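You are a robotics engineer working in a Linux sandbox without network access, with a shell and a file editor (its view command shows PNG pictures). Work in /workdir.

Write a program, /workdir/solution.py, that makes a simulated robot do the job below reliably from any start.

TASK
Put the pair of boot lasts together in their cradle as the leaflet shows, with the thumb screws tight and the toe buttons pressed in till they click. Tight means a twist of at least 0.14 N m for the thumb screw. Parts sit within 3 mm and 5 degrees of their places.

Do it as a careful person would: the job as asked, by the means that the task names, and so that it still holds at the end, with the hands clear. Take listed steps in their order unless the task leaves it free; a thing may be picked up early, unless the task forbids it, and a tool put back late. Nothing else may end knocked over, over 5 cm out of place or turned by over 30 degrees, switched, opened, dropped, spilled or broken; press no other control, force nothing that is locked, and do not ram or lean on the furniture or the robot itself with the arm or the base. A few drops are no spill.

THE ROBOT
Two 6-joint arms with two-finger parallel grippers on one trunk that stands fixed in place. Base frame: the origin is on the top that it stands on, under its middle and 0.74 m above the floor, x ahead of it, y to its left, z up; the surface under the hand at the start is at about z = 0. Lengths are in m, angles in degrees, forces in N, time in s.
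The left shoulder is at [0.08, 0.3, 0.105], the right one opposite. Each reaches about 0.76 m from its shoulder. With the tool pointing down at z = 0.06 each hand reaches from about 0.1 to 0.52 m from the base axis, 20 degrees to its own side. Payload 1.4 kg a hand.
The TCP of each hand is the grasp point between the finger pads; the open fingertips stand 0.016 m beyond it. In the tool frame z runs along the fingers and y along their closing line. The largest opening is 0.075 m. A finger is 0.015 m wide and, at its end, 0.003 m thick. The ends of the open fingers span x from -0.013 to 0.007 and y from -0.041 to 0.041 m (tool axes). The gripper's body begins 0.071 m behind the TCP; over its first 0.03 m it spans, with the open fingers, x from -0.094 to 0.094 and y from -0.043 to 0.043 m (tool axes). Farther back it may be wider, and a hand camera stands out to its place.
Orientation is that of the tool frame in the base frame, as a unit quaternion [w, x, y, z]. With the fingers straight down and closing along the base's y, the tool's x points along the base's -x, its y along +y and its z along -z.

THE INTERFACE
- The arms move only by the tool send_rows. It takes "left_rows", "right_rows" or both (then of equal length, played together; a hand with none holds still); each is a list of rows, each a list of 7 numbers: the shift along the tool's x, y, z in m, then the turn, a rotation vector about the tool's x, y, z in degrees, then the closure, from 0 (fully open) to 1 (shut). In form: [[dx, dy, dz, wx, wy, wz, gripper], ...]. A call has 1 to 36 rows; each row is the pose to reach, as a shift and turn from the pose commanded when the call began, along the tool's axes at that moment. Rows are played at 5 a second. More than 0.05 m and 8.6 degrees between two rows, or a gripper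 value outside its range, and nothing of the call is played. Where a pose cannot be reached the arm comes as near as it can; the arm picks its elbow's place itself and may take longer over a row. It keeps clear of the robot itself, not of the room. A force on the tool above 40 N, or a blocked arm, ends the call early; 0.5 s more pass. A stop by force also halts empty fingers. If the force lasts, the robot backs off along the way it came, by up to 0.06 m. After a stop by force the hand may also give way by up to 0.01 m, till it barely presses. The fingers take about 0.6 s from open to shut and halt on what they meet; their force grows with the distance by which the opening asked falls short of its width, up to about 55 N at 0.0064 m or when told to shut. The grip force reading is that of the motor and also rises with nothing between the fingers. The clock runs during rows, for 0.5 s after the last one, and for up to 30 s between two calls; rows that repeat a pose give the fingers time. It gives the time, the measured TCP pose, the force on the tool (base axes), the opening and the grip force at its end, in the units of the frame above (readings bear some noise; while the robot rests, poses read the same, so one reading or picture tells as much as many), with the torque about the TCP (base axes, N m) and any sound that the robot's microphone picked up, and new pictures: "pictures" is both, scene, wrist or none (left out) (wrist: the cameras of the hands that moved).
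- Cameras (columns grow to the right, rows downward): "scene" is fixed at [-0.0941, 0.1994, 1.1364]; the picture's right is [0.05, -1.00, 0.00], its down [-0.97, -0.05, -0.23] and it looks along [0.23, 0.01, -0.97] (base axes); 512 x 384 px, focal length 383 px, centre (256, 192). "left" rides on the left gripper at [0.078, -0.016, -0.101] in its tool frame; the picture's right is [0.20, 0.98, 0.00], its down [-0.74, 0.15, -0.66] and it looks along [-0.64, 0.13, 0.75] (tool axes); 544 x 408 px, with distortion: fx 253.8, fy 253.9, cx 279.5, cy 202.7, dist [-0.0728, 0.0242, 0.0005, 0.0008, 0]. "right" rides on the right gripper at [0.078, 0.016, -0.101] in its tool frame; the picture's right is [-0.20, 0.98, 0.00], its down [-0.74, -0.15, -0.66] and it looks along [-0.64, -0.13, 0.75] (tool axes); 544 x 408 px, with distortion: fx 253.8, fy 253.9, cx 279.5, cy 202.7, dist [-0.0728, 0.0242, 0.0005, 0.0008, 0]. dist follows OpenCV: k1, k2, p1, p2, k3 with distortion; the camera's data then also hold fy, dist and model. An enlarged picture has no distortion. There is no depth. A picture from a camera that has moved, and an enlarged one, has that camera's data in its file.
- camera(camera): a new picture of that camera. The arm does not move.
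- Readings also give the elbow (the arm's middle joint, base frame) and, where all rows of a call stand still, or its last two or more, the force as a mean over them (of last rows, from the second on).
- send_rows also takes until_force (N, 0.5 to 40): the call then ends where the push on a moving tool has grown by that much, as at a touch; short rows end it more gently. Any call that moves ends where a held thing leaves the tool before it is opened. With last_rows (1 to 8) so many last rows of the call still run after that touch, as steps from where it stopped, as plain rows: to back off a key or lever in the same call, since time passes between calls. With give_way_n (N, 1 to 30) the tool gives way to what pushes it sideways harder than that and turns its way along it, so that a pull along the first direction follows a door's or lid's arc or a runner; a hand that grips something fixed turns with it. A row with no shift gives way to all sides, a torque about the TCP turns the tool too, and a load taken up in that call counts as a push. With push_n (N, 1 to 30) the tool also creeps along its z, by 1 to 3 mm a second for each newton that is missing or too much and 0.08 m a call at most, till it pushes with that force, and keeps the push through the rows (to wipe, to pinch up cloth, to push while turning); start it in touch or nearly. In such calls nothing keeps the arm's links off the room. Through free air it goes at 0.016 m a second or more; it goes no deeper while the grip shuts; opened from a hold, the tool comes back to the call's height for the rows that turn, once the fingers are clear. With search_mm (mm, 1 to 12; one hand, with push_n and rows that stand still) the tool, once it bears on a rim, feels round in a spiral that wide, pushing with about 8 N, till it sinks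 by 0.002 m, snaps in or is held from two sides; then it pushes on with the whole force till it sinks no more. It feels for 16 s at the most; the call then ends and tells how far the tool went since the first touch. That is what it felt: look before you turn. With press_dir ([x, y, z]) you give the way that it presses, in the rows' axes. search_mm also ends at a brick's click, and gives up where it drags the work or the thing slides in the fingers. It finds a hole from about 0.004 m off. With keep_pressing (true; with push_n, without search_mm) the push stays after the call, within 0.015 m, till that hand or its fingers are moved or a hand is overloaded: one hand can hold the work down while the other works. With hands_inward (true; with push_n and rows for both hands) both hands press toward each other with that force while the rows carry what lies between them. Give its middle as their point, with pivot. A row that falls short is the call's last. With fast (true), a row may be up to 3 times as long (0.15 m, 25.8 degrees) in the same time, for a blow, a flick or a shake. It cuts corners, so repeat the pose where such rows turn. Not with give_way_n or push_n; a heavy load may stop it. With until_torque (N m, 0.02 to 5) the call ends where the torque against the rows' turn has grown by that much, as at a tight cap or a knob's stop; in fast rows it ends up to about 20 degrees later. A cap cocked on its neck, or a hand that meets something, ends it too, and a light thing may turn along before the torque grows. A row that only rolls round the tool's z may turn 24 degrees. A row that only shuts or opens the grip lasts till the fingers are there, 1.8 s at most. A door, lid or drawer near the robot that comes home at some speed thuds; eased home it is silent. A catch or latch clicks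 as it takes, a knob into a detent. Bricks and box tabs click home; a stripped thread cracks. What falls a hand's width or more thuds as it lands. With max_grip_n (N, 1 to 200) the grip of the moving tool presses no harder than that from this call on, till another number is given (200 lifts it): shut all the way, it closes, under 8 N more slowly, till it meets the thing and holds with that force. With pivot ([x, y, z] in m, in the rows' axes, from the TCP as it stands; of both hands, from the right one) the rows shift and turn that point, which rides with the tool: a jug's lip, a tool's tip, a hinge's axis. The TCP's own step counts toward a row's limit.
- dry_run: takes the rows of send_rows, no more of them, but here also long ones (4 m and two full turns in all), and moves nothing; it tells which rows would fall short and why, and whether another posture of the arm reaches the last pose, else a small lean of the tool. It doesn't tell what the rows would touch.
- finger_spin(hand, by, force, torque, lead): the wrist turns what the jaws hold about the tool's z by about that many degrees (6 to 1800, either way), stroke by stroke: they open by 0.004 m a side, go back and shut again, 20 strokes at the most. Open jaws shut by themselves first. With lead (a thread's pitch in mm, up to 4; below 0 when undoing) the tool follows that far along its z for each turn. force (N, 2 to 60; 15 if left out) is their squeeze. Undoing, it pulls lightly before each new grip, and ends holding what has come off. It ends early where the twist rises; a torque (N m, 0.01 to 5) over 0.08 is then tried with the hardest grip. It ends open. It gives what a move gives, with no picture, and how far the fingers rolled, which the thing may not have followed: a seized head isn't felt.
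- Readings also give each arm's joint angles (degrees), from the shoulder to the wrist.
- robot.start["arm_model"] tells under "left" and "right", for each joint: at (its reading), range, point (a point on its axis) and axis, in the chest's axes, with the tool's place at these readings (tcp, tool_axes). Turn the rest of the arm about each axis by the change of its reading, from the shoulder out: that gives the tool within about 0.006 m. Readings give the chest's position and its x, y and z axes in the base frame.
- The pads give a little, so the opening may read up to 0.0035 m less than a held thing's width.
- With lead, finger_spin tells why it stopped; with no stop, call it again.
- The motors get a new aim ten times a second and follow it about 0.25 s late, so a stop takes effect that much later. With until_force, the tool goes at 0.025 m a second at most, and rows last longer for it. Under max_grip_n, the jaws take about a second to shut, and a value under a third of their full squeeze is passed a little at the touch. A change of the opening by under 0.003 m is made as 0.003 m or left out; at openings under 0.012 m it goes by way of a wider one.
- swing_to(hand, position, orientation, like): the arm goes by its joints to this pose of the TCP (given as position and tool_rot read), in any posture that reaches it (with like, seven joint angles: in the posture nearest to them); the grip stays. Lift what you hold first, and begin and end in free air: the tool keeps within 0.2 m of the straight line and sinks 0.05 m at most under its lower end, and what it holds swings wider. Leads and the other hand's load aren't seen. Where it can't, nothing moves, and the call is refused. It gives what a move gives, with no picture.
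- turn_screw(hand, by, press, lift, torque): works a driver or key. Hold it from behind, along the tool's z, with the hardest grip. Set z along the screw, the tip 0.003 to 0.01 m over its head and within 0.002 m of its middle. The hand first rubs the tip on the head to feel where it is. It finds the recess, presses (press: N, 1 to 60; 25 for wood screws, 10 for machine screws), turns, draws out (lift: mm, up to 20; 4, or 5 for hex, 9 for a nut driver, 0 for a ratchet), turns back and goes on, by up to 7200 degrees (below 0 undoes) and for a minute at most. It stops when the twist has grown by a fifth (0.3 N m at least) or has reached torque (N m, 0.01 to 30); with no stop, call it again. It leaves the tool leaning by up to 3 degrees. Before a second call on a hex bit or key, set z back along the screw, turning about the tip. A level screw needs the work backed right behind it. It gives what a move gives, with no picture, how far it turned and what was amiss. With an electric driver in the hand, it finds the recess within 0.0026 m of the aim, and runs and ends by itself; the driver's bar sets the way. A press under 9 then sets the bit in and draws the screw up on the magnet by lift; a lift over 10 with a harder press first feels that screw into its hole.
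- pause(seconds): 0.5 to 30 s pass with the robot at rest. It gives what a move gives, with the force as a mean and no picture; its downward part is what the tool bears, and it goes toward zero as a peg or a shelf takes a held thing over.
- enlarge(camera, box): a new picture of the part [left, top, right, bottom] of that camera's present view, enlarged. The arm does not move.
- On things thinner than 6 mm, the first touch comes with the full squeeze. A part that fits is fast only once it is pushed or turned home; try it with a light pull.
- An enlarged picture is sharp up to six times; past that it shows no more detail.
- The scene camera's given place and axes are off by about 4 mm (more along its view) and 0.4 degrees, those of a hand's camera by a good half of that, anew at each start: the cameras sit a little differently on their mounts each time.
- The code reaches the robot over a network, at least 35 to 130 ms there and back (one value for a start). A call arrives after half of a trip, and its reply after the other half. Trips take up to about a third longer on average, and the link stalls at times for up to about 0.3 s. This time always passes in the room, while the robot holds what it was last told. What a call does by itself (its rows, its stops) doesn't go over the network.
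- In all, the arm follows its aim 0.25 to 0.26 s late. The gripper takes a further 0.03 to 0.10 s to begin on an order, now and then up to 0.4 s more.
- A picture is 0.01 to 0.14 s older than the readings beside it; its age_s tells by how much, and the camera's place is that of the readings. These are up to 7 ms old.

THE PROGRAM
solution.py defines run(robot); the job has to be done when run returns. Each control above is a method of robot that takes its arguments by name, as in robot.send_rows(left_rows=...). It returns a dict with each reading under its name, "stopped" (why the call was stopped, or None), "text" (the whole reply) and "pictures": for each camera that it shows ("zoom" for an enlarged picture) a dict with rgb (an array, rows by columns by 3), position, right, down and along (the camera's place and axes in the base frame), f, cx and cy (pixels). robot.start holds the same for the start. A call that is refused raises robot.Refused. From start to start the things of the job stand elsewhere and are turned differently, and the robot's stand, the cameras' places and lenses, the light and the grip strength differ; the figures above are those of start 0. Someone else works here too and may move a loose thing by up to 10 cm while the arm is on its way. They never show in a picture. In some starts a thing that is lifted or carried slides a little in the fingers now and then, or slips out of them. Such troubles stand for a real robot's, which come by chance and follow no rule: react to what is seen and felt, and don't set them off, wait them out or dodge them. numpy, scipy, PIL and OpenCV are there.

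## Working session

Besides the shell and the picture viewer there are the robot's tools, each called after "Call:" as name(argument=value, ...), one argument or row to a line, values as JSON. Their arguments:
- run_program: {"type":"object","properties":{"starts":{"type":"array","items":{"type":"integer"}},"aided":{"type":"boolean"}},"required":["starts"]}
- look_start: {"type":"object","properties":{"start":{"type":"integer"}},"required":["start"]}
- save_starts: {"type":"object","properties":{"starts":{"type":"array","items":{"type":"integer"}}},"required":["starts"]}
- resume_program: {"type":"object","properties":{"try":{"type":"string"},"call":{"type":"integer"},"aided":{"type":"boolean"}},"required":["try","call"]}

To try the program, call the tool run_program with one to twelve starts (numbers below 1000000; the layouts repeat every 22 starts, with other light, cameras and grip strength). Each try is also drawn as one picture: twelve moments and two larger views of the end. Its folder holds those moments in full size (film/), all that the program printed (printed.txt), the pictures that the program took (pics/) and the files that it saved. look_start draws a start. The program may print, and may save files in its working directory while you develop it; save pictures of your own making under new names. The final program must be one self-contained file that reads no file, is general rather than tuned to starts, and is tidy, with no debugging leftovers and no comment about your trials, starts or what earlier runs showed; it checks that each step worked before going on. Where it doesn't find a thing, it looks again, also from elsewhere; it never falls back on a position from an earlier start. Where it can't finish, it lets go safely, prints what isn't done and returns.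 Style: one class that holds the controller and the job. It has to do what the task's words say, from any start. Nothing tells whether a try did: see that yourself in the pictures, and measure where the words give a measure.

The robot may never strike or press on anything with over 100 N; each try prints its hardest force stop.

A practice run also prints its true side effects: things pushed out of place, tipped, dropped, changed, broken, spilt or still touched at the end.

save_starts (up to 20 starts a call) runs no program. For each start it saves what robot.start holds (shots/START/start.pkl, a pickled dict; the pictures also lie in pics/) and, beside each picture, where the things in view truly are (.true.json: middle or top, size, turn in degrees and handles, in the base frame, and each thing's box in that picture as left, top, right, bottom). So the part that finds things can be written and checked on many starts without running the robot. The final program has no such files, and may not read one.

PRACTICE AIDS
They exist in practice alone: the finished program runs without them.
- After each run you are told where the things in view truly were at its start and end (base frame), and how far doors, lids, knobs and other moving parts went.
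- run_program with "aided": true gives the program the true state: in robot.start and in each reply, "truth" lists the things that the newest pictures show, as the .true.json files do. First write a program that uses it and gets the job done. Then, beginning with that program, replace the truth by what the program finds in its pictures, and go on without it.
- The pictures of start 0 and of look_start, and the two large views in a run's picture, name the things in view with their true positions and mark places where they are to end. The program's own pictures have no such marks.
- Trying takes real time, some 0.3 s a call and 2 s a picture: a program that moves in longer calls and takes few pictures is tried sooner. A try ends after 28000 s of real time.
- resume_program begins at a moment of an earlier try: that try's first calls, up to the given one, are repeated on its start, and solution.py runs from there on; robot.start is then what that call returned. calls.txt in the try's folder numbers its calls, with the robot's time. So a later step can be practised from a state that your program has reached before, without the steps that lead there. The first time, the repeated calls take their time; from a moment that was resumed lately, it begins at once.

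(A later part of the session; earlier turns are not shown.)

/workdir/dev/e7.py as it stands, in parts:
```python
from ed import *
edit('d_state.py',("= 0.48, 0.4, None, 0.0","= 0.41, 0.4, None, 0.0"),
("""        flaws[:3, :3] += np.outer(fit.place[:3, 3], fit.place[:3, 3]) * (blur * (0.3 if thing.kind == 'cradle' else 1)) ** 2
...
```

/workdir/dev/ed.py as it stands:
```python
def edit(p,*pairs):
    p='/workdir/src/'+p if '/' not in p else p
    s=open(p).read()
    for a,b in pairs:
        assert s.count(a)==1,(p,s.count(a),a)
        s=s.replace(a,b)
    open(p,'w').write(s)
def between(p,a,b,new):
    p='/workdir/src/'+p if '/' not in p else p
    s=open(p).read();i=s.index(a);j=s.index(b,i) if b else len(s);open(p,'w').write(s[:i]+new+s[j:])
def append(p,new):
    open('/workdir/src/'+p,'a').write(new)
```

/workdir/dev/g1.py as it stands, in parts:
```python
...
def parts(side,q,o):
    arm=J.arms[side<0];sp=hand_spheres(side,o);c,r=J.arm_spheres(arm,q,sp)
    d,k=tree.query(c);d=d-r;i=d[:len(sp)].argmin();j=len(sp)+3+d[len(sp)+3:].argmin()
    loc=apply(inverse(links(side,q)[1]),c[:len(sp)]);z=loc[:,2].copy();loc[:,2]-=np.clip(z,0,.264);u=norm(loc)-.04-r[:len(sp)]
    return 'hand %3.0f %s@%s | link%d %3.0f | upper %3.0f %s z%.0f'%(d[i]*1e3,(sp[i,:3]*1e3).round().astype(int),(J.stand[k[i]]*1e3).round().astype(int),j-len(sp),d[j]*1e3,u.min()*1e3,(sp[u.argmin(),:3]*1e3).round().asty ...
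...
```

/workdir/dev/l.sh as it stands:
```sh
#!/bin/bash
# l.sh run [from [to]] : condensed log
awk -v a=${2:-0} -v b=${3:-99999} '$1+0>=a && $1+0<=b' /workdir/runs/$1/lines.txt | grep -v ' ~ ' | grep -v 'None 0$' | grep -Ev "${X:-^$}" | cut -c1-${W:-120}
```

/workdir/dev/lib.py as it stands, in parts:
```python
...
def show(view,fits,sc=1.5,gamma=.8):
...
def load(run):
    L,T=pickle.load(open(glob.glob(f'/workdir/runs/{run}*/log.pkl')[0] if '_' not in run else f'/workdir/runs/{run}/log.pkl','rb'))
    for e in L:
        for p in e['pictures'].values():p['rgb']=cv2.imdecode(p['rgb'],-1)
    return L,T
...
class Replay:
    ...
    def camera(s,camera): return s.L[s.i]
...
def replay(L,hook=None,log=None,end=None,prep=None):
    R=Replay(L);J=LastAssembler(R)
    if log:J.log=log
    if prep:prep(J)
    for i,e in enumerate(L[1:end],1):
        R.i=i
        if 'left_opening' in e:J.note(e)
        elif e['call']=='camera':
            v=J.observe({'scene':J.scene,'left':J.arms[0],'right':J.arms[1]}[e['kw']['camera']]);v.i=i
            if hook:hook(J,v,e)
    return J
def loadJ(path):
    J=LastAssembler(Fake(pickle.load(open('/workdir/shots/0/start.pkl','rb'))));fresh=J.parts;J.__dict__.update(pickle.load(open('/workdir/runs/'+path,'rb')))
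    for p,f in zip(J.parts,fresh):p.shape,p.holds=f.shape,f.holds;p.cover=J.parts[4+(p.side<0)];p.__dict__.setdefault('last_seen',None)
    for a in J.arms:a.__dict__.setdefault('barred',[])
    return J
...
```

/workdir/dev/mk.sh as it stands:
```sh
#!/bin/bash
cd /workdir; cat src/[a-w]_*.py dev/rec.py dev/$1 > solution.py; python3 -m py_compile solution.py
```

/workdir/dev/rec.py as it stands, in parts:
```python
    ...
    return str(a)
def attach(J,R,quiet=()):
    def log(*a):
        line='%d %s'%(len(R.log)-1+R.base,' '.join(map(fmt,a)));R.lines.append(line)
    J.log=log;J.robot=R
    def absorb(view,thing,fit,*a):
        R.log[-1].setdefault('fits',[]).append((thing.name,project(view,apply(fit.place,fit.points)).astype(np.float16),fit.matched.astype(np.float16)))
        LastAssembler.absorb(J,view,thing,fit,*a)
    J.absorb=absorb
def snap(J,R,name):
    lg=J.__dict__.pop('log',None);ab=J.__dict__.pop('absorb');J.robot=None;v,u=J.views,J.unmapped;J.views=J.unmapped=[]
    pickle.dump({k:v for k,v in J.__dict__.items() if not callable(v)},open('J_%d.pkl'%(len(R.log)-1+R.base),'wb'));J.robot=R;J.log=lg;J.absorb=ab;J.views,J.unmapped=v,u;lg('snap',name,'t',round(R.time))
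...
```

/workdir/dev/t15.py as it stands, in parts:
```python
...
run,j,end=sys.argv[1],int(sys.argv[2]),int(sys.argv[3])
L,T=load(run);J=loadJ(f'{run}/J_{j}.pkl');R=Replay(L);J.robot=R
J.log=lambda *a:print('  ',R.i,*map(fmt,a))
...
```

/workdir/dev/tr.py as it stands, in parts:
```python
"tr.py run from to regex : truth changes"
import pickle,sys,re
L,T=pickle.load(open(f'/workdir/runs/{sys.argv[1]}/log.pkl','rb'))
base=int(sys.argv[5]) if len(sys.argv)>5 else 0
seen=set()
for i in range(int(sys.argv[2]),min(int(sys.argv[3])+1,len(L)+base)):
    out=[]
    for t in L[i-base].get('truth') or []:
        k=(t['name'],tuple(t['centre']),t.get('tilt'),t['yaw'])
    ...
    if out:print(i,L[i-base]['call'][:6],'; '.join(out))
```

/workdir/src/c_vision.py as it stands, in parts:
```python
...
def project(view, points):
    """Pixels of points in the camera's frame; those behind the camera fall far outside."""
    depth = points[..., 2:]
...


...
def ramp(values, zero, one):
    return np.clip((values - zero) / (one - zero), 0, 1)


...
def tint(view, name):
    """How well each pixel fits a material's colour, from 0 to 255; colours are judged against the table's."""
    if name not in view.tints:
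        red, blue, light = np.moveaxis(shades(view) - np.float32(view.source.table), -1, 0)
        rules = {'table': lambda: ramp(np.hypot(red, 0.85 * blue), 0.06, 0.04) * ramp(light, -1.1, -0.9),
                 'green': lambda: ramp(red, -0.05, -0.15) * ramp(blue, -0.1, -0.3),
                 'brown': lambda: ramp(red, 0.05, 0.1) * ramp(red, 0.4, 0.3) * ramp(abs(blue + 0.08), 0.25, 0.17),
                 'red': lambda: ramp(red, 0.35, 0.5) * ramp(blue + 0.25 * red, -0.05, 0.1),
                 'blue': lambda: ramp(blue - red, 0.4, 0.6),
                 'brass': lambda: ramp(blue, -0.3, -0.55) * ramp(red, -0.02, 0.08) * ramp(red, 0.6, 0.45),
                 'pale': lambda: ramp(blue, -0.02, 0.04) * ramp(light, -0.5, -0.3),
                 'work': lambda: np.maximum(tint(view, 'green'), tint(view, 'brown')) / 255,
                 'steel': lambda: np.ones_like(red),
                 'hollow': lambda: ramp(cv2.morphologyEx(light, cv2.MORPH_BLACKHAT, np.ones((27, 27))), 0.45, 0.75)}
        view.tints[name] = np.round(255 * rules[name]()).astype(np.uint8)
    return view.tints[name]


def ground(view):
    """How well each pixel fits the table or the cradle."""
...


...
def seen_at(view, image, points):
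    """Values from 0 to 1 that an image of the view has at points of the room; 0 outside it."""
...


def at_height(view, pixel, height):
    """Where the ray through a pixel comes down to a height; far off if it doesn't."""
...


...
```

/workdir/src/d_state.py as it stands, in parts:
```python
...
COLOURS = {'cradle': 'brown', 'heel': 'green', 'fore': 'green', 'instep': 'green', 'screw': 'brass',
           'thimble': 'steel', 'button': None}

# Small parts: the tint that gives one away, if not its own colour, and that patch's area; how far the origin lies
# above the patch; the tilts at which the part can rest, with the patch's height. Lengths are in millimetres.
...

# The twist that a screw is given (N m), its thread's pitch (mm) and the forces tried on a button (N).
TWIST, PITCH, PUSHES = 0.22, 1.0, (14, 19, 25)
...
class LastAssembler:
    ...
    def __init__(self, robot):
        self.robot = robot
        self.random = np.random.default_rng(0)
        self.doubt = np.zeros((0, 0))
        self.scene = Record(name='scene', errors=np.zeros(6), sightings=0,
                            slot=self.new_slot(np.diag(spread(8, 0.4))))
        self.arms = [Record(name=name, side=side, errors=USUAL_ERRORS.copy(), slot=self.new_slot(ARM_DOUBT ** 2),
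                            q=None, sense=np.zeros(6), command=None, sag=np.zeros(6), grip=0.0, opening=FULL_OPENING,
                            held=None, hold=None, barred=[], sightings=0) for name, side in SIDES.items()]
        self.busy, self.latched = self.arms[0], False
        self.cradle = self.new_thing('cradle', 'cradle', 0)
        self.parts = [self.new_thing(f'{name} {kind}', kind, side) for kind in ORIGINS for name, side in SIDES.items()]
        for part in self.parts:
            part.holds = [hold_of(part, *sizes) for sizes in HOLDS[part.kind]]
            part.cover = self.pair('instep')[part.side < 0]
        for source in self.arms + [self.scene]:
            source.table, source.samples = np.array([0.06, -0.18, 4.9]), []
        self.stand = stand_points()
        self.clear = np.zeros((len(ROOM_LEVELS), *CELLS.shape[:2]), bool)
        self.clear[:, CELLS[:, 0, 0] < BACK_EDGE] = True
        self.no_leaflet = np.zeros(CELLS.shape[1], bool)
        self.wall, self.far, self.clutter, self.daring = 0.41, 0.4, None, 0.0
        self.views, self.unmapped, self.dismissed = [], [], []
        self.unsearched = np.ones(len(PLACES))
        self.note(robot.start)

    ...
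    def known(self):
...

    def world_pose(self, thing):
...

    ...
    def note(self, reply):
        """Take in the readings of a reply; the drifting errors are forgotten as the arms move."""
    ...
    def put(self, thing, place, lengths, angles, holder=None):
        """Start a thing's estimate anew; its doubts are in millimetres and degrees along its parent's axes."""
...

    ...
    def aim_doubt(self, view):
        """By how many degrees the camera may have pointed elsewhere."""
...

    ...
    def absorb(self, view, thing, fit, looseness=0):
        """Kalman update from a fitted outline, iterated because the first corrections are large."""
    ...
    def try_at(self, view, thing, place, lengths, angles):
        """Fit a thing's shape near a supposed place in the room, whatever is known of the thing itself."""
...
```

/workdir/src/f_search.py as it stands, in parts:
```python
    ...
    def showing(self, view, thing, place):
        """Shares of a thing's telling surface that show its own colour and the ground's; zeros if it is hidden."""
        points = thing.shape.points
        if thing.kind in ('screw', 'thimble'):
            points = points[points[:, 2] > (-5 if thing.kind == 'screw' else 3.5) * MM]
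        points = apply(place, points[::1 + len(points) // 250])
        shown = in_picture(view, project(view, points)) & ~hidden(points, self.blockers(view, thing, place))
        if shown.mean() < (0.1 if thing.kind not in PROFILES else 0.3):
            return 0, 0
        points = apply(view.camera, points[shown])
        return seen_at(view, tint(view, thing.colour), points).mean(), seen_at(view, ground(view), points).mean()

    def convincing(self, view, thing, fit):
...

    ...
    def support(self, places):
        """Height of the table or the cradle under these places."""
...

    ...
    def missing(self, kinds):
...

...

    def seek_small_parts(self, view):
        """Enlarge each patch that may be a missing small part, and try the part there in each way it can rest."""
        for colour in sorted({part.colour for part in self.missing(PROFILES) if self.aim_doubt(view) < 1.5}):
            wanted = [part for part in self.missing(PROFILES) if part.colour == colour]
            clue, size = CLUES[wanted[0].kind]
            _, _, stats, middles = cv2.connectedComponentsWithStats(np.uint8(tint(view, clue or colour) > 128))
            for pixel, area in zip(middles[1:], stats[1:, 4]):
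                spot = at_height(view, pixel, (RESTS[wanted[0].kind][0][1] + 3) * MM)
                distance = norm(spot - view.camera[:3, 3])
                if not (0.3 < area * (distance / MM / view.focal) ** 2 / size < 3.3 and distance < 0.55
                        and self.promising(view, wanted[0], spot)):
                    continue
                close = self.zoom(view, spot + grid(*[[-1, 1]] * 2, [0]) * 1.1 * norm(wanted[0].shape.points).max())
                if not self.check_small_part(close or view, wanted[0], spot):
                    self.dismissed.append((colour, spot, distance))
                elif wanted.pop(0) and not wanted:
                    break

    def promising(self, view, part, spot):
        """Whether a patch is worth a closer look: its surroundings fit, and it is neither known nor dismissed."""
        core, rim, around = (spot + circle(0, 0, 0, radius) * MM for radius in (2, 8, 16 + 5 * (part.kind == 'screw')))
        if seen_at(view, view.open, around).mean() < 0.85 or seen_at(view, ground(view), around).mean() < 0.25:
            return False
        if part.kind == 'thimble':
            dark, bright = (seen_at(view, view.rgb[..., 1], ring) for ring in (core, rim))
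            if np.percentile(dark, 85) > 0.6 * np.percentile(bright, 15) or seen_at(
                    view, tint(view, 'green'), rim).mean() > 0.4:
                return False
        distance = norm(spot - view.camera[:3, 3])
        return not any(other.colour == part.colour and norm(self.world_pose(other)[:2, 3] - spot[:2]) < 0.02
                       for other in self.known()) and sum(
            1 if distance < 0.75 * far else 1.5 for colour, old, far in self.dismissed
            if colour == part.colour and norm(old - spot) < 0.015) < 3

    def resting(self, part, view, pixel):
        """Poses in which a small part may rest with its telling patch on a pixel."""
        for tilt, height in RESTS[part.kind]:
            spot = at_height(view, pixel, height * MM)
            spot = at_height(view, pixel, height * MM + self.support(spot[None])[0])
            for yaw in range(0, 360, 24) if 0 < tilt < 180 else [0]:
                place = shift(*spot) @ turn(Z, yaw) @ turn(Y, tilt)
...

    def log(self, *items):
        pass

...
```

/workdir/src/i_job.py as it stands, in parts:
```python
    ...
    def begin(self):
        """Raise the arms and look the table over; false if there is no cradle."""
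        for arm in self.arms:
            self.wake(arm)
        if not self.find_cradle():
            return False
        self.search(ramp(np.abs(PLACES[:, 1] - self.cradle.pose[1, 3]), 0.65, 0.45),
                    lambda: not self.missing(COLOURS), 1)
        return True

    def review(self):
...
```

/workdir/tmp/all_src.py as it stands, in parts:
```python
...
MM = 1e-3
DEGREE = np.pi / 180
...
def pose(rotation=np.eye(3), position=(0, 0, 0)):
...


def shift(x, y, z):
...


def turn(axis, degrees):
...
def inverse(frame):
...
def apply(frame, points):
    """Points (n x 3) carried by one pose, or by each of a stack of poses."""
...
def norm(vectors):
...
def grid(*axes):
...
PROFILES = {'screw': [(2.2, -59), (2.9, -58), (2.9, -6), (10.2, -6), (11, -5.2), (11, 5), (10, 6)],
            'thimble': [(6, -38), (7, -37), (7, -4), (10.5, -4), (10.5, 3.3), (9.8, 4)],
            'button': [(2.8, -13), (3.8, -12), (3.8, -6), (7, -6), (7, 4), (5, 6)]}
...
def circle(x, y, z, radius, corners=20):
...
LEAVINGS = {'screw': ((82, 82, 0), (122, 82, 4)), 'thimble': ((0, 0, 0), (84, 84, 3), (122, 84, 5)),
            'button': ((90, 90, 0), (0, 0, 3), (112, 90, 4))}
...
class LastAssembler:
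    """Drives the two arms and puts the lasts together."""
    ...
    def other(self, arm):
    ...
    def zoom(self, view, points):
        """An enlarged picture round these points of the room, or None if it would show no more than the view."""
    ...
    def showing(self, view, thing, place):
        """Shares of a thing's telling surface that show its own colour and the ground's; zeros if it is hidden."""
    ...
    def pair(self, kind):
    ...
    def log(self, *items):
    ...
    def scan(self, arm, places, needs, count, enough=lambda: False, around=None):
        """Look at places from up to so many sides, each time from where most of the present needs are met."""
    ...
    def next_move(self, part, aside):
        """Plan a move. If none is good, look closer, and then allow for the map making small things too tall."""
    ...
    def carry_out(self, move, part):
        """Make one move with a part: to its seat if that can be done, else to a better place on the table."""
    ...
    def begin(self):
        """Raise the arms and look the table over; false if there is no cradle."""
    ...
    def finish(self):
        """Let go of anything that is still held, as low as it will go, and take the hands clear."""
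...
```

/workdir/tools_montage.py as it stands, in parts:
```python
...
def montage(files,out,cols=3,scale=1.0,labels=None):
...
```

```bash
cd /workdir/dev; cat > x10.py <<'EOF'
def go(R):
    J=LastAssembler(R);attach(J,R);R.limit=600
    J.begin();snap(J,R,'begin')
    for p in J.pair('thimble'):
        if p.pose is None:continue
        LEAVINGS['thimble']=((84,84,0),)
        m=J.next_move(p,True)
        J.log('move',p.name,m and m.cost)
        if not m:continue
        J.carry_out(m,p)
        spot=m.leaving.places[0][:3,3].copy();J.log('left',spot,p.pose is not None)
        pts=spot+grid([-.03,0,.03],[-.03,0,.03],[0])
        ob=J.observe
        def observe(a):
            v=ob(a);J.zoom(v,spot+grid([-1,1],[-1,1],[0])*.045);return v
        J.observe=observe
        J.scan(m.arm,pts,lambda:np.ones(len(pts)),2,around=spot)
        J.scan(m.arm,pts,lambda:np.ones(len(pts)),3)
        del J.observe
        snap(J,R,p.name)
    J.finish()
EOF
./mk.sh x10.py
```

```text
(no output)
```

Call:
run_program(
  starts=[1,4,9,11],
  aided=true,
)

```text
start 1: the program ran to its end; ended at 218 s after 162 calls; force stops 0; side effects: none; picture: runs/028_start1/film.png
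truly, at the start (base frame, m): left forepart middle [0.196, 0.188, 0.031], turned -10.0 degrees; left heel part middle [0.372, 0.179, 0.049], turned 175.0 degrees; left instep block middle [0.487, 0.079, 0.024], turned -166.0 degrees; steel thimble middle [0.141, 0.093, 0.021], turned -92.0 degrees; right forepart middle [0.243, 0.569, 0.031], turned 167.0 degrees; right heel part middle [0.417, 0.574, 0.049], turned 177.0 degrees; right instep block middle [0.426, 0.694, 0.024], turned -167.0 degrees; steel thimble middle [0.113, 0.422, 0.021], turned -69.0 degrees; thumb screw middle [0.264, 0.058, 0.036], turned 55.0 degrees; thumb screw middle [0.123, 0.695, 0.007], turned 117.0 degrees; blue toe button middle [0.113, 0.598, 0.007], turned 23.0 degrees; blue mould frame middle [0.418, -0.35, 0.016], turned -90.0 degrees; brass size insert middle [0.385, -0.135, 0.008], turned -90.0 degrees; leaflet middle [0.597, -0.35, 0.133], turned -90.0 degrees; thumb nut middle [0.468, -0.118, 0.027], turned 90.0 degrees; leaflet middle [0.6, 0.382, 0.133], turned -91.0 degrees
truly, at the end (base frame, m): left forepart middle [0.196, 0.188, 0.031], turned -10.0 degrees; left heel part middle [0.372, 0.179, 0.049], turned 175.0 degrees; left instep block middle [0.487, 0.079, 0.024], turned -166.0 degrees; steel thimble middle [0.183, -0.019, 0.009], turned 55.0 degrees; right forepart middle [0.243, 0.569, 0.031], turned 167.0 degrees; right heel part middle [0.417, 0.574, 0.049], turned 177.0 degrees; right instep block middle [0.426, 0.694, 0.024], turned -167.0 degrees; steel thimble middle [0.113, 0.422, 0.021], turned -69.0 degrees; thumb screw middle [0.264, 0.058, 0.036], turned 55.0 degrees; red toe button middle [0.109, 0.019, 0.007], turned -131.0 degrees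; thumb screw middle [0.123, 0.695, 0.007], turned 117.0 degrees; blue toe button middle [0.113, 0.598, 0.007], turned 23.0 degrees; leaflet middle [0.6, 0.382, 0.133], turned -91.0 degrees; thumb nut middle [0.468, -0.118, 0.027], turned 90.0 degrees; brass size insert middle [0.385, -0.135, 0.008], turned -90.0 degrees; black tread block middle [0.301, -0.135, 0.01], turned -97.0 degrees

start 4: the program ran to its end; ended at 218 s after 150 calls; force stops 0; side effects: none; picture: runs/028_start4/film.png
truly, at the start (base frame, m): left forepart middle [0.188, 0.103, 0.031], turned -37.0 degrees; left heel part middle [0.417, 0.086, 0.049], turned -177.0 degrees; left instep block middle [0.456, -0.057, 0.024], turned -178.0 degrees; steel thimble middle [0.316, 0.07, 0.021], turned -19.0 degrees; right forepart middle [0.114, 0.487, 0.031], turned 59.0 degrees; right heel part middle [0.376, 0.471, 0.049], turned -160.0 degrees; right instep block middle [0.455, 0.619, 0.024], turned 176.0 degrees; steel thimble middle [0.129, 0.611, 0.021], turned -69.0 degrees; thumb screw middle [0.405, 0.159, 0.015], turned -61.0 degrees; red toe button middle [0.217, -0.11, 0.007], turned 79.0 degrees; thumb screw middle [0.305, 0.559, 0.007], turned 57.0 degrees; blue toe button middle [0.307, 0.416, 0.01], turned -147.0 degrees; brass size insert middle [0.385, -0.235, 0.008], turned -90.0 degrees; thumb nut middle [0.468, -0.218, 0.027], turned 90.0 degrees; black tread block middle [0.301, -0.235, 0.01], turned -97.0 degrees; guide pin middle [0.468, -0.158, 0.027], turned 90.0 degrees
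truly, at the end (base frame, m): left forepart middle [0.188, 0.103, 0.031], turned -37.0 degrees; left heel part middle [0.417, 0.086, 0.049], turned -177.0 degrees; left instep block middle [0.456, -0.057, 0.024], turned -178.0 degrees; steel thimble middle [0.151, -0.175, 0.009], turned -112.0 degrees; right forepart middle [0.114, 0.487, 0.031], turned 59.0 degrees; right heel part middle [0.376, 0.471, 0.049], turned -160.0 degrees; right instep block middle [0.455, 0.619, 0.024], turned 176.0 degrees; steel thimble middle [0.133, 0.628, 0.009], turned 90.0 degrees; thumb screw middle [0.405, 0.159, 0.015], turned -61.0 degrees; red toe button middle [0.217, -0.11, 0.007], turned 79.0 degrees; thumb screw middle [0.305, 0.559, 0.007], turned 57.0 degrees; thumb nut middle [0.468, -0.218, 0.027], turned 90.0 degrees; guide pin middle [0.468, -0.158, 0.027], turned 90.0 degrees; brass size insert middle [0.385, -0.235, 0.008], turned -90.0 degrees; black tread block middle [0.386, -0.151, 0.01], turned -101.0 degrees; leaflet middle [0.599, 0.342, 0.133], turned -90.0 degrees

start 9: the program ran to its end; ended at 268 s after 161 calls; force stops 0; side effects: none; picture: runs/028_start9/film.png
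truly, at the start (base frame, m): left forepart middle [0.229, -0.182, 0.031], turned 128.0 degrees; left heel part middle [0.403, -0.149, 0.049], turned -178.0 degrees; left instep block middle [0.519, -0.285, 0.024], turned 152.0 degrees; steel thimble middle [0.368, 0.073, 0.026], turned 53.0 degrees; right forepart middle [0.254, 0.265, 0.031], turned -1.0 degrees; right heel part middle [0.417, 0.224, 0.049], turned 177.0 degrees; right instep block middle [0.487, 0.34, 0.024], turned -179.0 degrees; steel thimble middle [0.115, 0.092, 0.021], turned 33.0 degrees; thumb screw middle [0.101, -0.036, 0.007], turned -151.0 degrees; red toe button middle [0.45, -0.025, 0.012], turned 147.0 degrees; thumb screw middle [0.198, 0.17, 0.008], turned -142.0 degrees; blue toe button middle [0.139, 0.187, 0.007], turned -92.0 degrees; black tread block middle [0.386, -0.401, 0.01], turned -101.0 degrees; guide pin middle [0.468, -0.408, 0.027], turned 90.0 degrees; orange tread block middle [0.3, -0.4, 0.01], turned -43.0 degrees; thumb nut middle [0.468, -0.468, 0.027], turned 90.0 degrees
truly, at the end (base frame, m): left forepart middle [0.229, -0.182, 0.031], turned 128.0 degrees; left heel part middle [0.403, -0.149, 0.049], turned -178.0 degrees; left instep block middle [0.519, -0.285, 0.024], turned 152.0 degrees; steel thimble middle [0.4, -0.251, 0.009], turned 179.0 degrees; right forepart middle [0.254, 0.265, 0.031], turned -1.0 degrees; right heel part middle [0.417, 0.224, 0.049], turned 177.0 degrees; right instep block middle [0.487, 0.34, 0.024], turned -179.0 degrees; steel thimble middle [0.426, -0.251, 0.009], turned 177.0 degrees; thumb screw middle [0.101, -0.036, 0.007], turned -151.0 degrees; red toe button middle [0.45, -0.025, 0.012], turned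 147.0 degrees; thumb screw middle [0.198, 0.17, 0.008], turned -142.0 degrees; blue toe button middle [0.139, 0.187, 0.007], turned -92.0 degrees

start 11: the program ran to its end; ended at 207 s after 145 calls; force stops 0; side effects: none; picture: runs/028_start11/film.png
truly, at the start (base frame, m): left forepart middle [0.252, 0.08, 0.031], turned -177.0 degrees; left heel part middle [0.417, 0.086, 0.049], turned -177.0 degrees; left instep block middle [0.467, -0.043, 0.024], turned -173.0 degrees; steel thimble middle [0.341, 0.235, 0.026], turned -139.0 degrees; right forepart middle [0.067, 0.556, 0.031], turned -45.0 degrees; right heel part middle [0.307, 0.453, 0.049], turned -178.0 degrees; right instep block middle [0.413, 0.558, 0.024], turned -173.0 degrees; steel thimble middle [0.184, 0.479, 0.021], turned 153.0 degrees; thumb screw middle [0.074, 0.135, 0.007], turned 164.0 degrees; red toe button middle [0.374, 0.15, 0.007], turned -43.0 degrees; thumb screw middle [0.442, 0.639, 0.008], turned -19.0 degrees; blue toe button middle [0.306, 0.36, 0.012], turned 113.0 degrees; brass size insert middle [0.385, -0.235, 0.008], turned -90.0 degrees; thumb nut middle [0.468, -0.218, 0.027], turned 90.0 degrees; black tread block middle [0.301, -0.235, 0.01], turned -97.0 degrees; guide pin middle [0.468, -0.158, 0.027], turned 90.0 degrees
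truly, at the end (base frame, m): left forepart middle [0.252, 0.08, 0.031], turned -177.0 degrees; left heel part middle [0.417, 0.086, 0.049], turned -177.0 degrees; left instep block middle [0.467, -0.043, 0.024], turned -173.0 degrees; steel thimble middle [0.156, -0.104, 0.009], turned 87.0 degrees; right forepart middle [0.067, 0.556, 0.031], turned -45.0 degrees; right heel part middle [0.357, 0.448, 0.049], turned 179.0 degrees; right instep block middle [0.413, 0.558, 0.024], turned -173.0 degrees; steel thimble middle [0.173, -0.134, 0.009], turned 103.0 degrees; thumb screw middle [0.074, 0.135, 0.007], turned 164.0 degrees; red toe button middle [0.374, 0.15, 0.007], turned -43.0 degrees; thumb screw middle [0.442, 0.639, 0.008], turned -19.0 degrees; leaflet middle [0.597, 0.28, 0.133], turned -90.0 degrees; thumb nut middle [0.468, -0.218, 0.027], turned 90.0 degrees; brass size insert middle [0.385, -0.235, 0.008], turned -90.0 degrees; black tread block middle [0.386, -0.151, 0.01], turned -101.0 degrees; orange tread block middle [0.3, -0.15, 0.01], turned -43.0 degrees
```

```bash
cd /workdir/dev; for s in 1 4 9 11; do W=100 ./l.sh 028_start$s | grep -E 'left \[|snap|move|slip'; done; python3 tr.py 028_start1 0 160 'screw'; cat > t.py <<'EOF'
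from lib import *
ims=[];lab=[]
for s in (1,4,9,11):
    L,T=load(f'028_start{s}');ls=open(f'/workdir/runs/028_start{s}/lines.txt').read().split('\n')
    i0=[int(l.split()[0]) for l in ls if ' left [' in l][0]
    z=[i for i in range(i0,len(L)) if L[i]['call']=='enlarge'][:5]
    for i in [i0]+z:
        while not L[i]['pictures']:i-=1
        ims.append(list(L[i]['pictures'].values())[0]['rgb'][...,::-1].copy());lab.append(f'{s}:{i}')
montage(ims,'/workdir/tmp/m.png',6,.5,lab)
EOF
python3 t.py
```

```text
104 snap begin t 146
104 move left thimble 4.2
132 left [0.19 -0.03 0.01] False
160 snap left thimble t 213
55 snap begin t 90
55 move left thimble 5.13
80 left [0.12 0.62 0.01] False
102 snap left thimble t 151
102 move right thimble 5.49
127 left [0.14 -0.17 0.01] False
148 snap right thimble t 212
65 snap begin t 101
65 move left thimble 4.4
91 left [0.41 -0.27 0.01] False
112 snap left thimble t 180
112 move right thimble 4.45
136 left [0.38 -0.27 0.01] False
159 snap right thimble t 263
41 snap begin t 62
41 move left thimble 5.07
69 left [0.14 -0.10 0.01] False
92 snap left thimble t 130
92 move right thimble 5.4
119 left [0.14 -0.10 0.01] True
143 snap right thimble t 204
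0 start ts [264, 58, 36] y55 t8; ts [123, 695, 7] y117 t81
```

View /workdir/tmp/m.png

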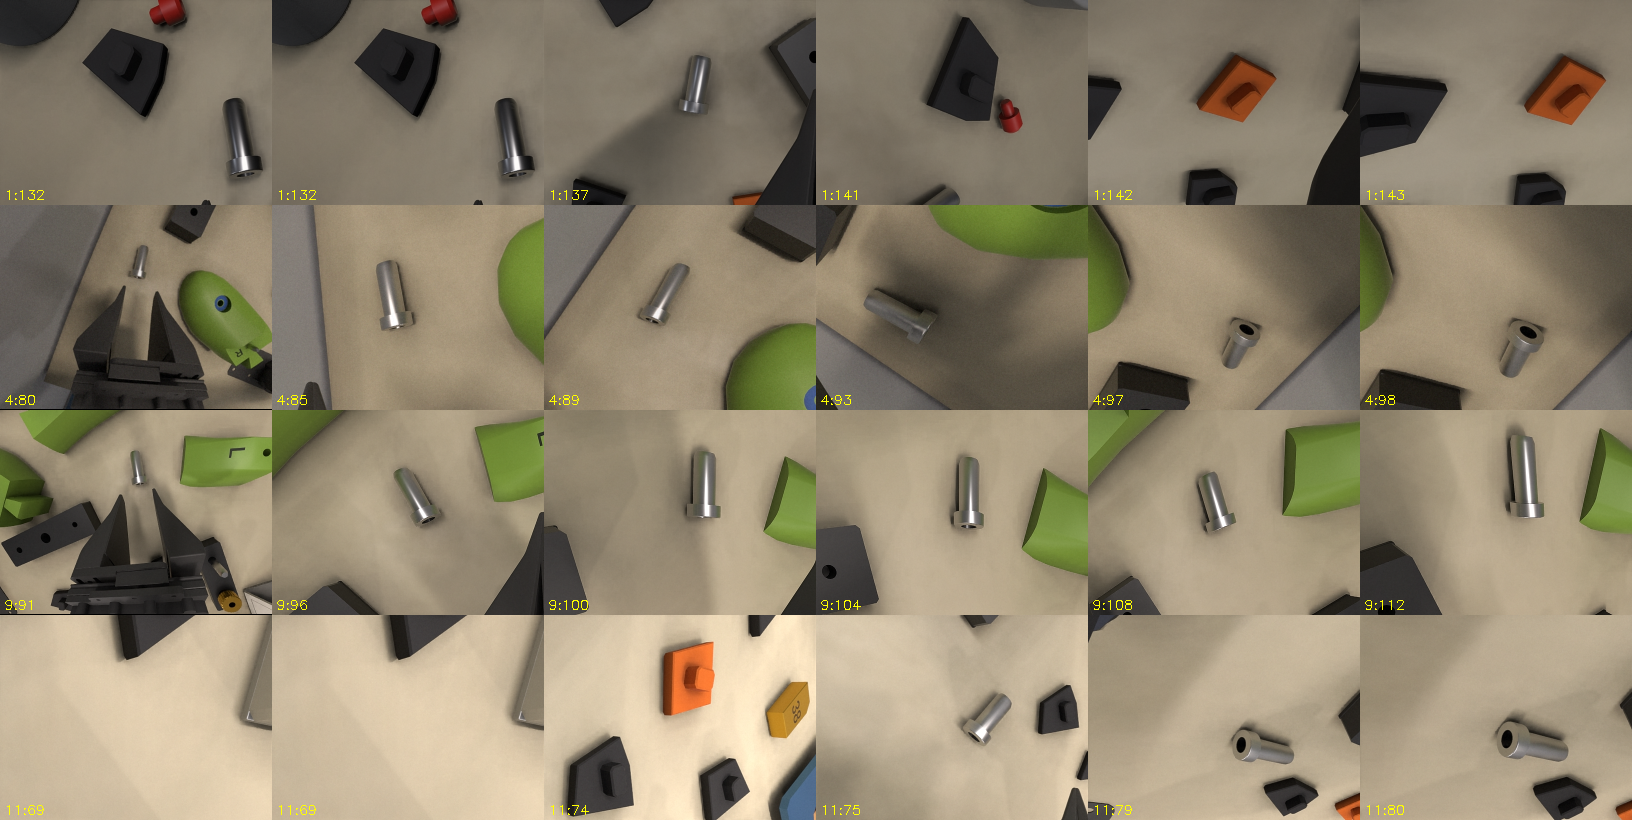

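```bash
cd /workdir/dev; cat > e.py <<'EOF'
from ed import *
between('d_state.py',"# Small parts: the tint","# The twist that",'''# Patches that give a small part away: their tint, if not the part's own colour, their area, how far the part's origin
# lies above them, and the tilts at which the part can rest, with the patch's height. Lengths are in millimetres.
CLUES = {'screw': [Record(tint=None, area=330, rise=0, slack=1, rests=((82, 11), (180, 6), (0, 62)))],
         'thimble': [Record(tint='hollow', area=65, rise=-4, slack=1, rests=((0, 42),)),
                     Record(tint='grey', area=480, rise=15, slack=3, rests=((84, 9), (180, 19)))],
         'button': [Record(tint=None, area=200, rise=2, slack=1, rests=((90, 7), (180, 8), (0, 11)))]}

''')
edit('d_state.py',("self.busy, self.latched = self.arms[0], False","self.busy, self.latched, self.surveyed = self.arms[0], False, False"))
edit('c_vision.py',("""                 'work': lambda""","""                 'grey': lambda: ramp(blue - red, 0.06, 0.12) * ramp(np.hypot(red, blue), 0.4, 0.3) * ramp(light, -1.3, -1),
                 'work': lambda"""))
edit('i_job.py',("""lambda: not self.missing(COLOURS), 1)
""","""lambda: not self.missing(COLOURS), 1)
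        self.surveyed = True
"""))
edit('f_search.py',("""        if thing.kind in ('screw', 'thimble'):
""","""        if thing.kind == 'screw' or thing.kind == 'thimble' and (view.camera @ place)[2, 2] > 0.5:
"""))
between('f_search.py',"    def seek_small_parts","    def log(",'''    def seek_small_parts(self, view):
        """Enlarge each patch that may be a missing small part, and try the part there in each way it can rest."""
        for part in {part.colour: part for part in self.missing(PROFILES) if self.aim_doubt(view) < 1.5}.values():
            for clue in CLUES[part.kind][:1 + self.surveyed]:
                patches = np.uint8(tint(view, clue.tint or part.colour) > 128)
                _, _, stats, middles = cv2.connectedComponentsWithStats(patches)
                for pixel, area in zip(middles[1:], stats[1:, 4]):
                    wanted = [other for other in self.missing(PROFILES) if other.colour == part.colour]
                    spot = at_height(view, pixel, (clue.rests[0][1] + 3) * MM)
                    distance = norm(spot - view.camera[:3, 3])
                    if (wanted and 0.3 < area * (distance / MM / view.focal) ** 2 / clue.area < 3.3 and distance < 0.55
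                            and self.promising(view, part, clue, spot)):
                        close = self.zoom(view, spot + grid(*[[-1, 1]] * 2, [0]) * 1.1 * norm(part.shape.points).max())
                        if not self.check_small_part(close or view, wanted[0], clue, spot):
                            self.dismissed.append((clue, part.colour, spot, distance))

    def promising(self, view, part, clue, spot):
        """Whether a patch is worth a closer look: its surroundings fit, and it is neither known nor dismissed."""
        core, rim, around = (spot + circle(0, 0, 0, size) * MM for size in (2, 8, 16 + clue.area // 300 * 6))
        if seen_at(view, view.open, around).mean() < 0.85 or seen_at(view, ground(view), around).mean() < 0.25:
            return False
        if clue.tint == 'hollow':
            dark, bright = (seen_at(view, view.rgb[..., 1], ring) for ring in (core, rim))
            if np.percentile(dark, 85) > 0.6 * np.percentile(bright, 15) or seen_at(
                    view, tint(view, 'green'), rim).mean() > 0.4:
                return False
        distance = norm(spot - view.camera[:3, 3])
        tries = sum(1 if distance < 0.75 * far else 1.5 for old, colour, there, far in self.dismissed
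                    if old is clue and colour == part.colour and norm(there - spot) < 0.015)
        return tries < 3 and not any(other.colour == part.colour and norm(
            apply(self.world_pose(other), other.shape.sparse)[:, :2] - spot[:2]).min() < 0.012 for other in self.known())

    def resting(self, part, clue, view, pixel):
        """Poses in which a small part may rest with its telling patch on a pixel."""
        for tilt, height in clue.rests:
            spot = at_height(view, pixel, height * MM)
            spot = at_height(view, pixel, height * MM + self.support(spot[None])[0])
            for yaw in range(0, 360, 24) if 0 < tilt < 180 else [0]:
                place = shift(*spot) @ turn(Z, yaw) @ turn(Y, tilt) @ shift(0, 0, clue.rise * MM)
                if part.kind != 'button' and 0 < tilt < 180:
                    length = part.shape.points[:, 2].min() + 0.003
                    head, tip = self.support(apply(place, np.array([[0, 0, 0], [0, 0, length]])))
                    place = place @ turn(Y, (head - tip) / length / DEGREE)
                yield place

    def proven(self, part, clue, fit):
        """Whether a fit holds also in the places that tell a small part from things like it."""
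        heights = fit.points[:, 2] / MM
        tests = {'hollow': [(heights > 3.5, 0.55)], 'grey': [(heights > -4.5, 0.55), (heights < -7, 0.55)],
                 None: [(heights < -7, 0.35)]}[clue.tint]
        return all(fit.matched[where].sum() >= share * where.sum() for where, share in tests)

    def check_small_part(self, view, part, clue, spot):
        pixel = project(view, apply(inverse(view.camera), spot[None]))[0]
        tried = [(self.try_at(view, part, place, (clue.slack, clue.slack, 2.5), (2, 2, 9)), place)
                 for place in self.resting(part, clue, view, pixel)]
        tried = [(fit, place) for fit, place in tried if self.convincing(view, part, fit) and self.proven(part, clue, fit)]
        fit, place = max(tried, key=lambda pair: (pair[0].matched - 0.3).sum(), default=(None, None))
        self.log(part.name, clue.tint, spot, fit and round(fit.share, 2), len(tried))
        if fit is None or fit.share < 0.48:
            return False
        even = np.ptp(self.support(apply(place, part.shape.points))) == 0 and place[2, 3] < 0.055
        self.put(part, place, (15, 15, 0.5 if even else 3), (1, 1, 30) if even else (6, 6, 30))
        self.absorb(view, part, fit)
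        return True

''')
edit('f_search.py',("def proven(self, part, clue, fit):","def proven(self, clue, fit):"),("self.proven(part, clue, fit)","self.proven(clue, fit)"))
EOF
python3 e.py
cat > t17.py <<'EOF'
"replay: seek a lying thimble in each picture"
from lib import *
exec(open('rec.py').read().split('def fmt')[1].split('def attach')[0].join(['def fmt','']))
ims=[];lab=[]
for run in sys.argv[1:]:
    L,T=load(run);ls=open(f'/workdir/runs/{run}/lines.txt').read().split('\n')
    j=[int(l.split()[0]) for l in ls if 'snap begin' in l][0];i0=[int(l.split()[0]) for l in ls if ' left [' in l][0]-4
    J=loadJ(f'{run}/J_{j}.pkl');R=Replay(L);J.robot=R;J.surveyed=True;out=[]
    J.log=lambda *a:out.append(' '.join(map(fmt,a[1:])))
    J.seek_blocks=lambda:None;J.tick_off=lambda v:None;J.map_room=lambda:None
    th={}
    for i in range(j+1,len(L)):
        e=L[i];R.i=i
        if 'left_opening' in e:J.note(e)
        elif e['call']=='camera':
            for p in J.parts[6:]:
                if p.pose is None and p.kind!='thimble':J.put(p,shift(2,2,0),1,1)
            for p in J.pair('thimble'):p.pose=None
            J.dismissed=[];out.clear();t=time.time()
            if i<i0:J.surveyed=False
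            else:J.surveyed=True
            v=J.observe({'scene':J.scene,'left':J.arms[0],'right':J.arms[1]}[e['kw']['camera']])
            tr=[t for t in e['truth'] if 'thimble' in t['name'] and t.get('tilt',0)>60]
            if i>=i0 and tr:
                res=[]
                for t_ in tr:
                    d=[(norm(apply(p.pose,np.array([[0,0,-.017]]))[0]-t_['centre'])*1000,np.arccos(p.pose[2,2])/DEGREE) for p in J.pair('thimble') if p.pose is not None]
                    res.append('d%.2f '%norm(v.camera[:3,3]-t_['centre'])+('%.0fmm t%.0f'%min(d) if d and min(d)[0]<25 else 'MISS'))
                print(run[4:],i,res,[o.split('] ')[1] for o in out if o.startswith('grey')],'%.1fs'%(time.time()-t))
                if 'MISS' in str(res):ims.append(np.hstack([v.rgb[...,::-1],np.repeat(tint(v,'grey')[...,None],3,2)]));lab.append(f'{run[4:]}:{i}')
if ims:montage(ims[:12],'/workdir/tmp/m.png',3,.5,lab[:12])
EOF
export OMP_NUM_THREADS=1 OPENBLAS_NUM_THREADS=1; python3 t17.py 028_start1 028_start4 028_start9 028_start11 | cut -c1-150
```

```text
start1 129 ['d0.17 MISS'] ['None 0'] 0.4s
start1 131 ['d0.17 MISS'] ['None 0', 'None 0'] 0.8s
start1 136 ['d0.27 5mm t83'] ['0.73 1'] 0.5s
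start1 140 ['d0.26 4mm t84'] ['None 0', 'None 0', '0.8 1', 'None 0'] 1.4s
start1 147 ['d0.30 5mm t84'] ['None 0', '0.77 1', 'None 0'] 1.0s
start1 152 ['d0.25 3mm t84'] ['None 0', '0.81 1', 'None 0'] 1.0s
start1 157 ['d0.29 MISS'] ['None 0', 'None 0'] 0.9s
start4 79 ['d0.18 MISS'] ['None 0'] 0.4s
start4 80 ['d0.18 MISS'] ['None 0'] 0.4s
start4 84 ['d0.31 4mm t85'] ['0.8 1'] 0.4s
start4 88 ['d0.27 3mm t84'] ['0.68 1'] 0.4s
start4 92 ['d0.24 3mm t85'] ['0.71 1'] 0.4s
start4 96 ['d0.25 MISS'] ['None 0'] 0.4s
start4 101 ['d0.29 3mm t84'] ['0.71 2'] 0.4s
start4 106 ['d0.43 MISS'] [] 0.1s
start4 109 ['d0.45 MISS'] [] 0.1s
start4 115 ['d0.46 MISS'] [] 0.1s
start4 119 ['d0.14 MISS', 'd0.80 MISS'] ['None 0'] 0.4s
start4 126 ['d0.18 MISS', 'd0.79 MISS'] ['None 0'] 0.4s
start4 127 ['d0.18 MISS', 'd0.79 MISS'] ['None 0'] 0.4s
start4 131 ['d0.29 11mm t83', 'd0.69 MISS'] ['None 0', '0.75 1', 'None 0'] 1.0s
start4 135 ['d0.29 MISS', 'd0.62 MISS'] ['None 0', 'None 0', 'None 0', 'None 0', 'None 0'] 1.6s
start4 139 ['d0.30 MISS', 'd0.76 MISS'] ['None 0', 'None 0'] 0.7s
start4 143 ['d0.28 MISS', 'd0.78 MISS'] ['None 0'] 0.3s
start4 147 ['d0.28 10mm t83', 'd0.70 MISS'] ['None 0', 'None 0', 'None 0', 'None 0', 'None 0', 'None 0', '0.81 1'] 2.1s
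start9 90 ['d0.18 MISS'] ['None 0'] 0.4s
start9 91 ['d0.18 MISS'] ['None 0'] 0.5s
start9 95 ['d0.26 MISS'] ['None 0'] 0.4s
start9 99 ['d0.28 10mm t86'] ['0.76 2'] 0.4s
start9 103 ['d0.31 7mm t84'] ['0.78 1'] 0.4s
start9 107 ['d0.26 8mm t86'] ['0.77 3', 'None 0', 'None 0', 'None 0'] 1.3s
start9 111 ['d0.24 9mm t84'] ['0.56 1', 'None 0'] 0.7s
start9 116 ['d0.25 MISS'] [] 0.1s
start9 119 ['d0.26 MISS'] [] 0.1s
start9 124 ['d0.27 MISS'] [] 0.1s
start9 128 ['d0.13 MISS', 'd0.18 MISS'] ['None 0'] 0.4s
start9 135 ['d0.18 MISS', 'd0.18 MISS'] ['None 0', 'None 0'] 0.9s
start9 136 ['d0.18 MISS', 'd0.18 MISS'] ['None 0', 'None 0'] 0.8s
start9 140 ['d0.33 10mm t84', 'd0.33 MISS'] ['None 0', '0.77 2'] 0.7s
start9 144 ['d0.29 MISS', 'd0.30 MISS'] ['None 0', 'None 0', 'None 0', 'None 0', 'None 0'] 1.7s
start9 148 ['d0.28 8mm t84', 'd0.30 MISS'] ['0.74 1', 'None 0'] 0.8s
start9 153 ['d0.28 7mm t82', 'd0.29 MISS'] ['0.8 1', 'None 0', 'None 0', 'None 0'] 1.6s
start9 157 ['d0.29 9mm t84', 'd0.29 9mm t82'] ['0.61 1', '0.6 1'] 0.8s
start11 67 ['d0.18 MISS'] ['None 0', 'None 0'] 0.7s
start11 73 ['d0.24 MISS'] ['None 0', 'None 0', 'None 0', 'None 0'] 1.2s
start11 78 ['d0.28 MISS'] ['None 0', 'None 0', 'None 0', 'None 0', 'None 0'] 1.6s
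start11 83 ['d0.26 9mm t84'] ['0.76 2'] 0.3s
start11 87 ['d0.26 MISS'] ['None 0', 'None 0', 'None 0'] 1.0s
start11 91 ['d0.29 MISS'] ['None 0', 'None 0', 'None 0'] 0.9s
start11 96 ['d0.42 MISS'] [] 0.1s
start11 99 ['d0.44 MISS'] [] 0.1s
start11 106 ['d0.46 MISS'] [] 0.1s
start11 110 ['d0.18 MISS', 'd0.14 MISS'] ['None 0'] 0.4s
start11 117 ['d0.19 8mm t84', 'd0.20 MISS'] ['0.6 2', 'None 0', '0.75 2'] 1.1s
start11 123 ['d0.29 8mm t84', 'd0.30 MISS'] ['None 0', '0.77 1', 'None 0', 'None 0', 'None 0'] 1.4s
start11 128 ['d0.33 MISS', 'd0.34 MISS'] ['None 0', 'None 0'] 0.5s
start11 132 ['d0.31 9mm t86', 'd0.32 MISS'] ['None 0', '0.74 2', 'None 0'] 0.9s
start11 136 ['d0.30 MISS', 'd0.32 8mm t84'] ['None 0', '0.7 1', 'None 0', 'None 0', 'None 0', 'None 0'] 1.8s
start11 142 ['d0.27 9mm t84', 'd0.29 MISS'] ['0.78 3', 'None 0', 'None 0', 'None 0', 'None 0'] 1.5s
```

```bash
cd /workdir/dev; cat > t18.py <<'EOF'
exec(open('t17.py').read().replace("            J.dismissed=[];out.clear();t=time.time()","            J.dismissed=[];out.clear();t=time.time();J.check_small_part=lambda *a:csp(J,e,i,*a)").replace("ims=[];lab=[]","""ims=[];lab=[];ims2=[];lab2=[]
def csp(J,e,i,view,part,clue,spot):
    tr=[t for t in e['truth'] if 'thimble' in t['name'] and t.get('tilt',0)>60 and norm(t['centre']-spot)<.025]
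    if not tr or clue.tint!='grey':return False
    ok=LastAssembler.check_small_part(J,view,part,clue,spot)
    if not ok:
        pixel = project(view, apply(inverse(view.camera), spot[None]))[0]
        fs=[J.try_at(view, part, place, (clue.slack, clue.slack, 2.5), (2, 2, 9)) for place in J.resting(part, clue, view, pixel)]
        f=max([f for f in fs if f],key=lambda f:(f.matched-.3).sum());h=f.points[:,2]/MM
        print('#',i,'share %.2f collar %.2f tube %.2f'%(f.share,f.matched[h>-4.5].mean(),f.matched[h<-7].mean()),np.round(J.showing(view,part,f.place),2))
        ims2.append(np.hstack([show(view,[f],1)[40:370,100:444],np.repeat(tint(view,'grey')[40:370,100:444,None],3,2)]));lab2.append(str(i))
    return ok
""")+"\nmontage(ims2[::2][:15],'/workdir/tmp/m.png',3,.7,lab2[::2][:15])")
EOF
export OMP_NUM_THREADS=1 OPENBLAS_NUM_THREADS=1; python3 t18.py 028_start1 028_start4 028_start9 028_start11 | grep -E '^#|rror' | cut -c1-150
```

```text
# 129 share 0.51 collar 0.52 tube 0.47 [1.   0.52]
# 131 share 0.50 collar 0.52 tube 0.46 [1.   0.51]
# 157 share 0.67 collar 0.67 tube 0.66 [1.   0.61]
# 79 share 0.52 collar 0.40 tube 0.73 [1.  0.4]
# 80 share 0.54 collar 0.44 tube 0.72 [1.   0.43]
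# 96 share 0.72 collar 0.69 tube 0.80 [1.  0.6]
# 126 share 0.23 collar 0.47 tube 0.01 [1.   0.67]
# 127 share 0.24 collar 0.19 tube 0.34 [1.   0.45]
# 135 share 0.76 collar 0.69 tube 0.91 [1.   0.55]
# 139 share 0.60 collar 0.46 tube 0.84 [1.  0.5]
# 143 share 0.38 collar nan tube 0.38 [1.   0.41]
# 90 share 0.53 collar 0.47 tube 0.62 [1.   0.38]
# 91 share 0.52 collar 0.47 tube 0.60 [1.   0.37]
# 95 share 0.52 collar 0.44 tube 0.65 [1.  0.4]
# 128 share 0.55 collar 0.53 tube 0.61 [1.   0.32]
# 135 share 0.51 collar 0.50 tube 0.55 [1.   0.34]
# 135 share 0.47 collar 0.51 tube 0.41 [1.   0.33]
# 136 share 0.53 collar 0.52 tube 0.56 [1.   0.32]
# 136 share 0.50 collar 0.51 tube 0.48 [1.   0.32]
# 140 share 0.38 collar 0.41 tube 0.33 [1.   0.33]
# 144 share 0.53 collar 0.44 tube 0.66 [1.   0.36]
# 144 share 0.57 collar 0.67 tube 0.42 [1.   0.33]
# 148 share 0.57 collar 0.45 tube 0.75 [1.   0.41]
# 153 share 0.47 collar 0.40 tube 0.52 [1.   0.29]
# 67 share 0.25 collar 0.19 tube 0.32 [1.   0.54]
# 73 share 0.77 collar 0.69 tube 0.91 [1.   0.51]
# 78 share 0.77 collar 0.74 tube 0.86 [1.   0.54]
# 87 share 0.76 collar 0.68 tube 0.90 [1.   0.52]
# 91 share 0.50 collar 0.44 tube 0.57 [1.   0.47]
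# 117 share 0.33 collar 0.33 tube 0.34 [1.   0.39]
# 117 share 0.74 collar 0.72 tube 0.77 [1.   0.51]
# 123 share 0.28 collar 0.31 tube 0.23 [1.   0.32]
# 128 share 0.43 collar nan tube 0.43 [1.   0.38]
# 128 share 0.31 collar 0.35 tube 0.26 [1.   0.51]
# 132 share 0.35 collar 0.28 tube 0.40 [1.   0.38]
# 136 share 0.67 collar 0.65 tube 0.70 [1.   0.52]
# 142 share 0.42 collar 0.38 tube 0.49 [1.   0.39]<string>:13: RuntimeWarning: Mean of empty slice.
numpy/_core/_methods.py:144: RuntimeWarning: invalid value encountered in scalar divide
  ret = ret.dtype.type(ret / rcount)
```

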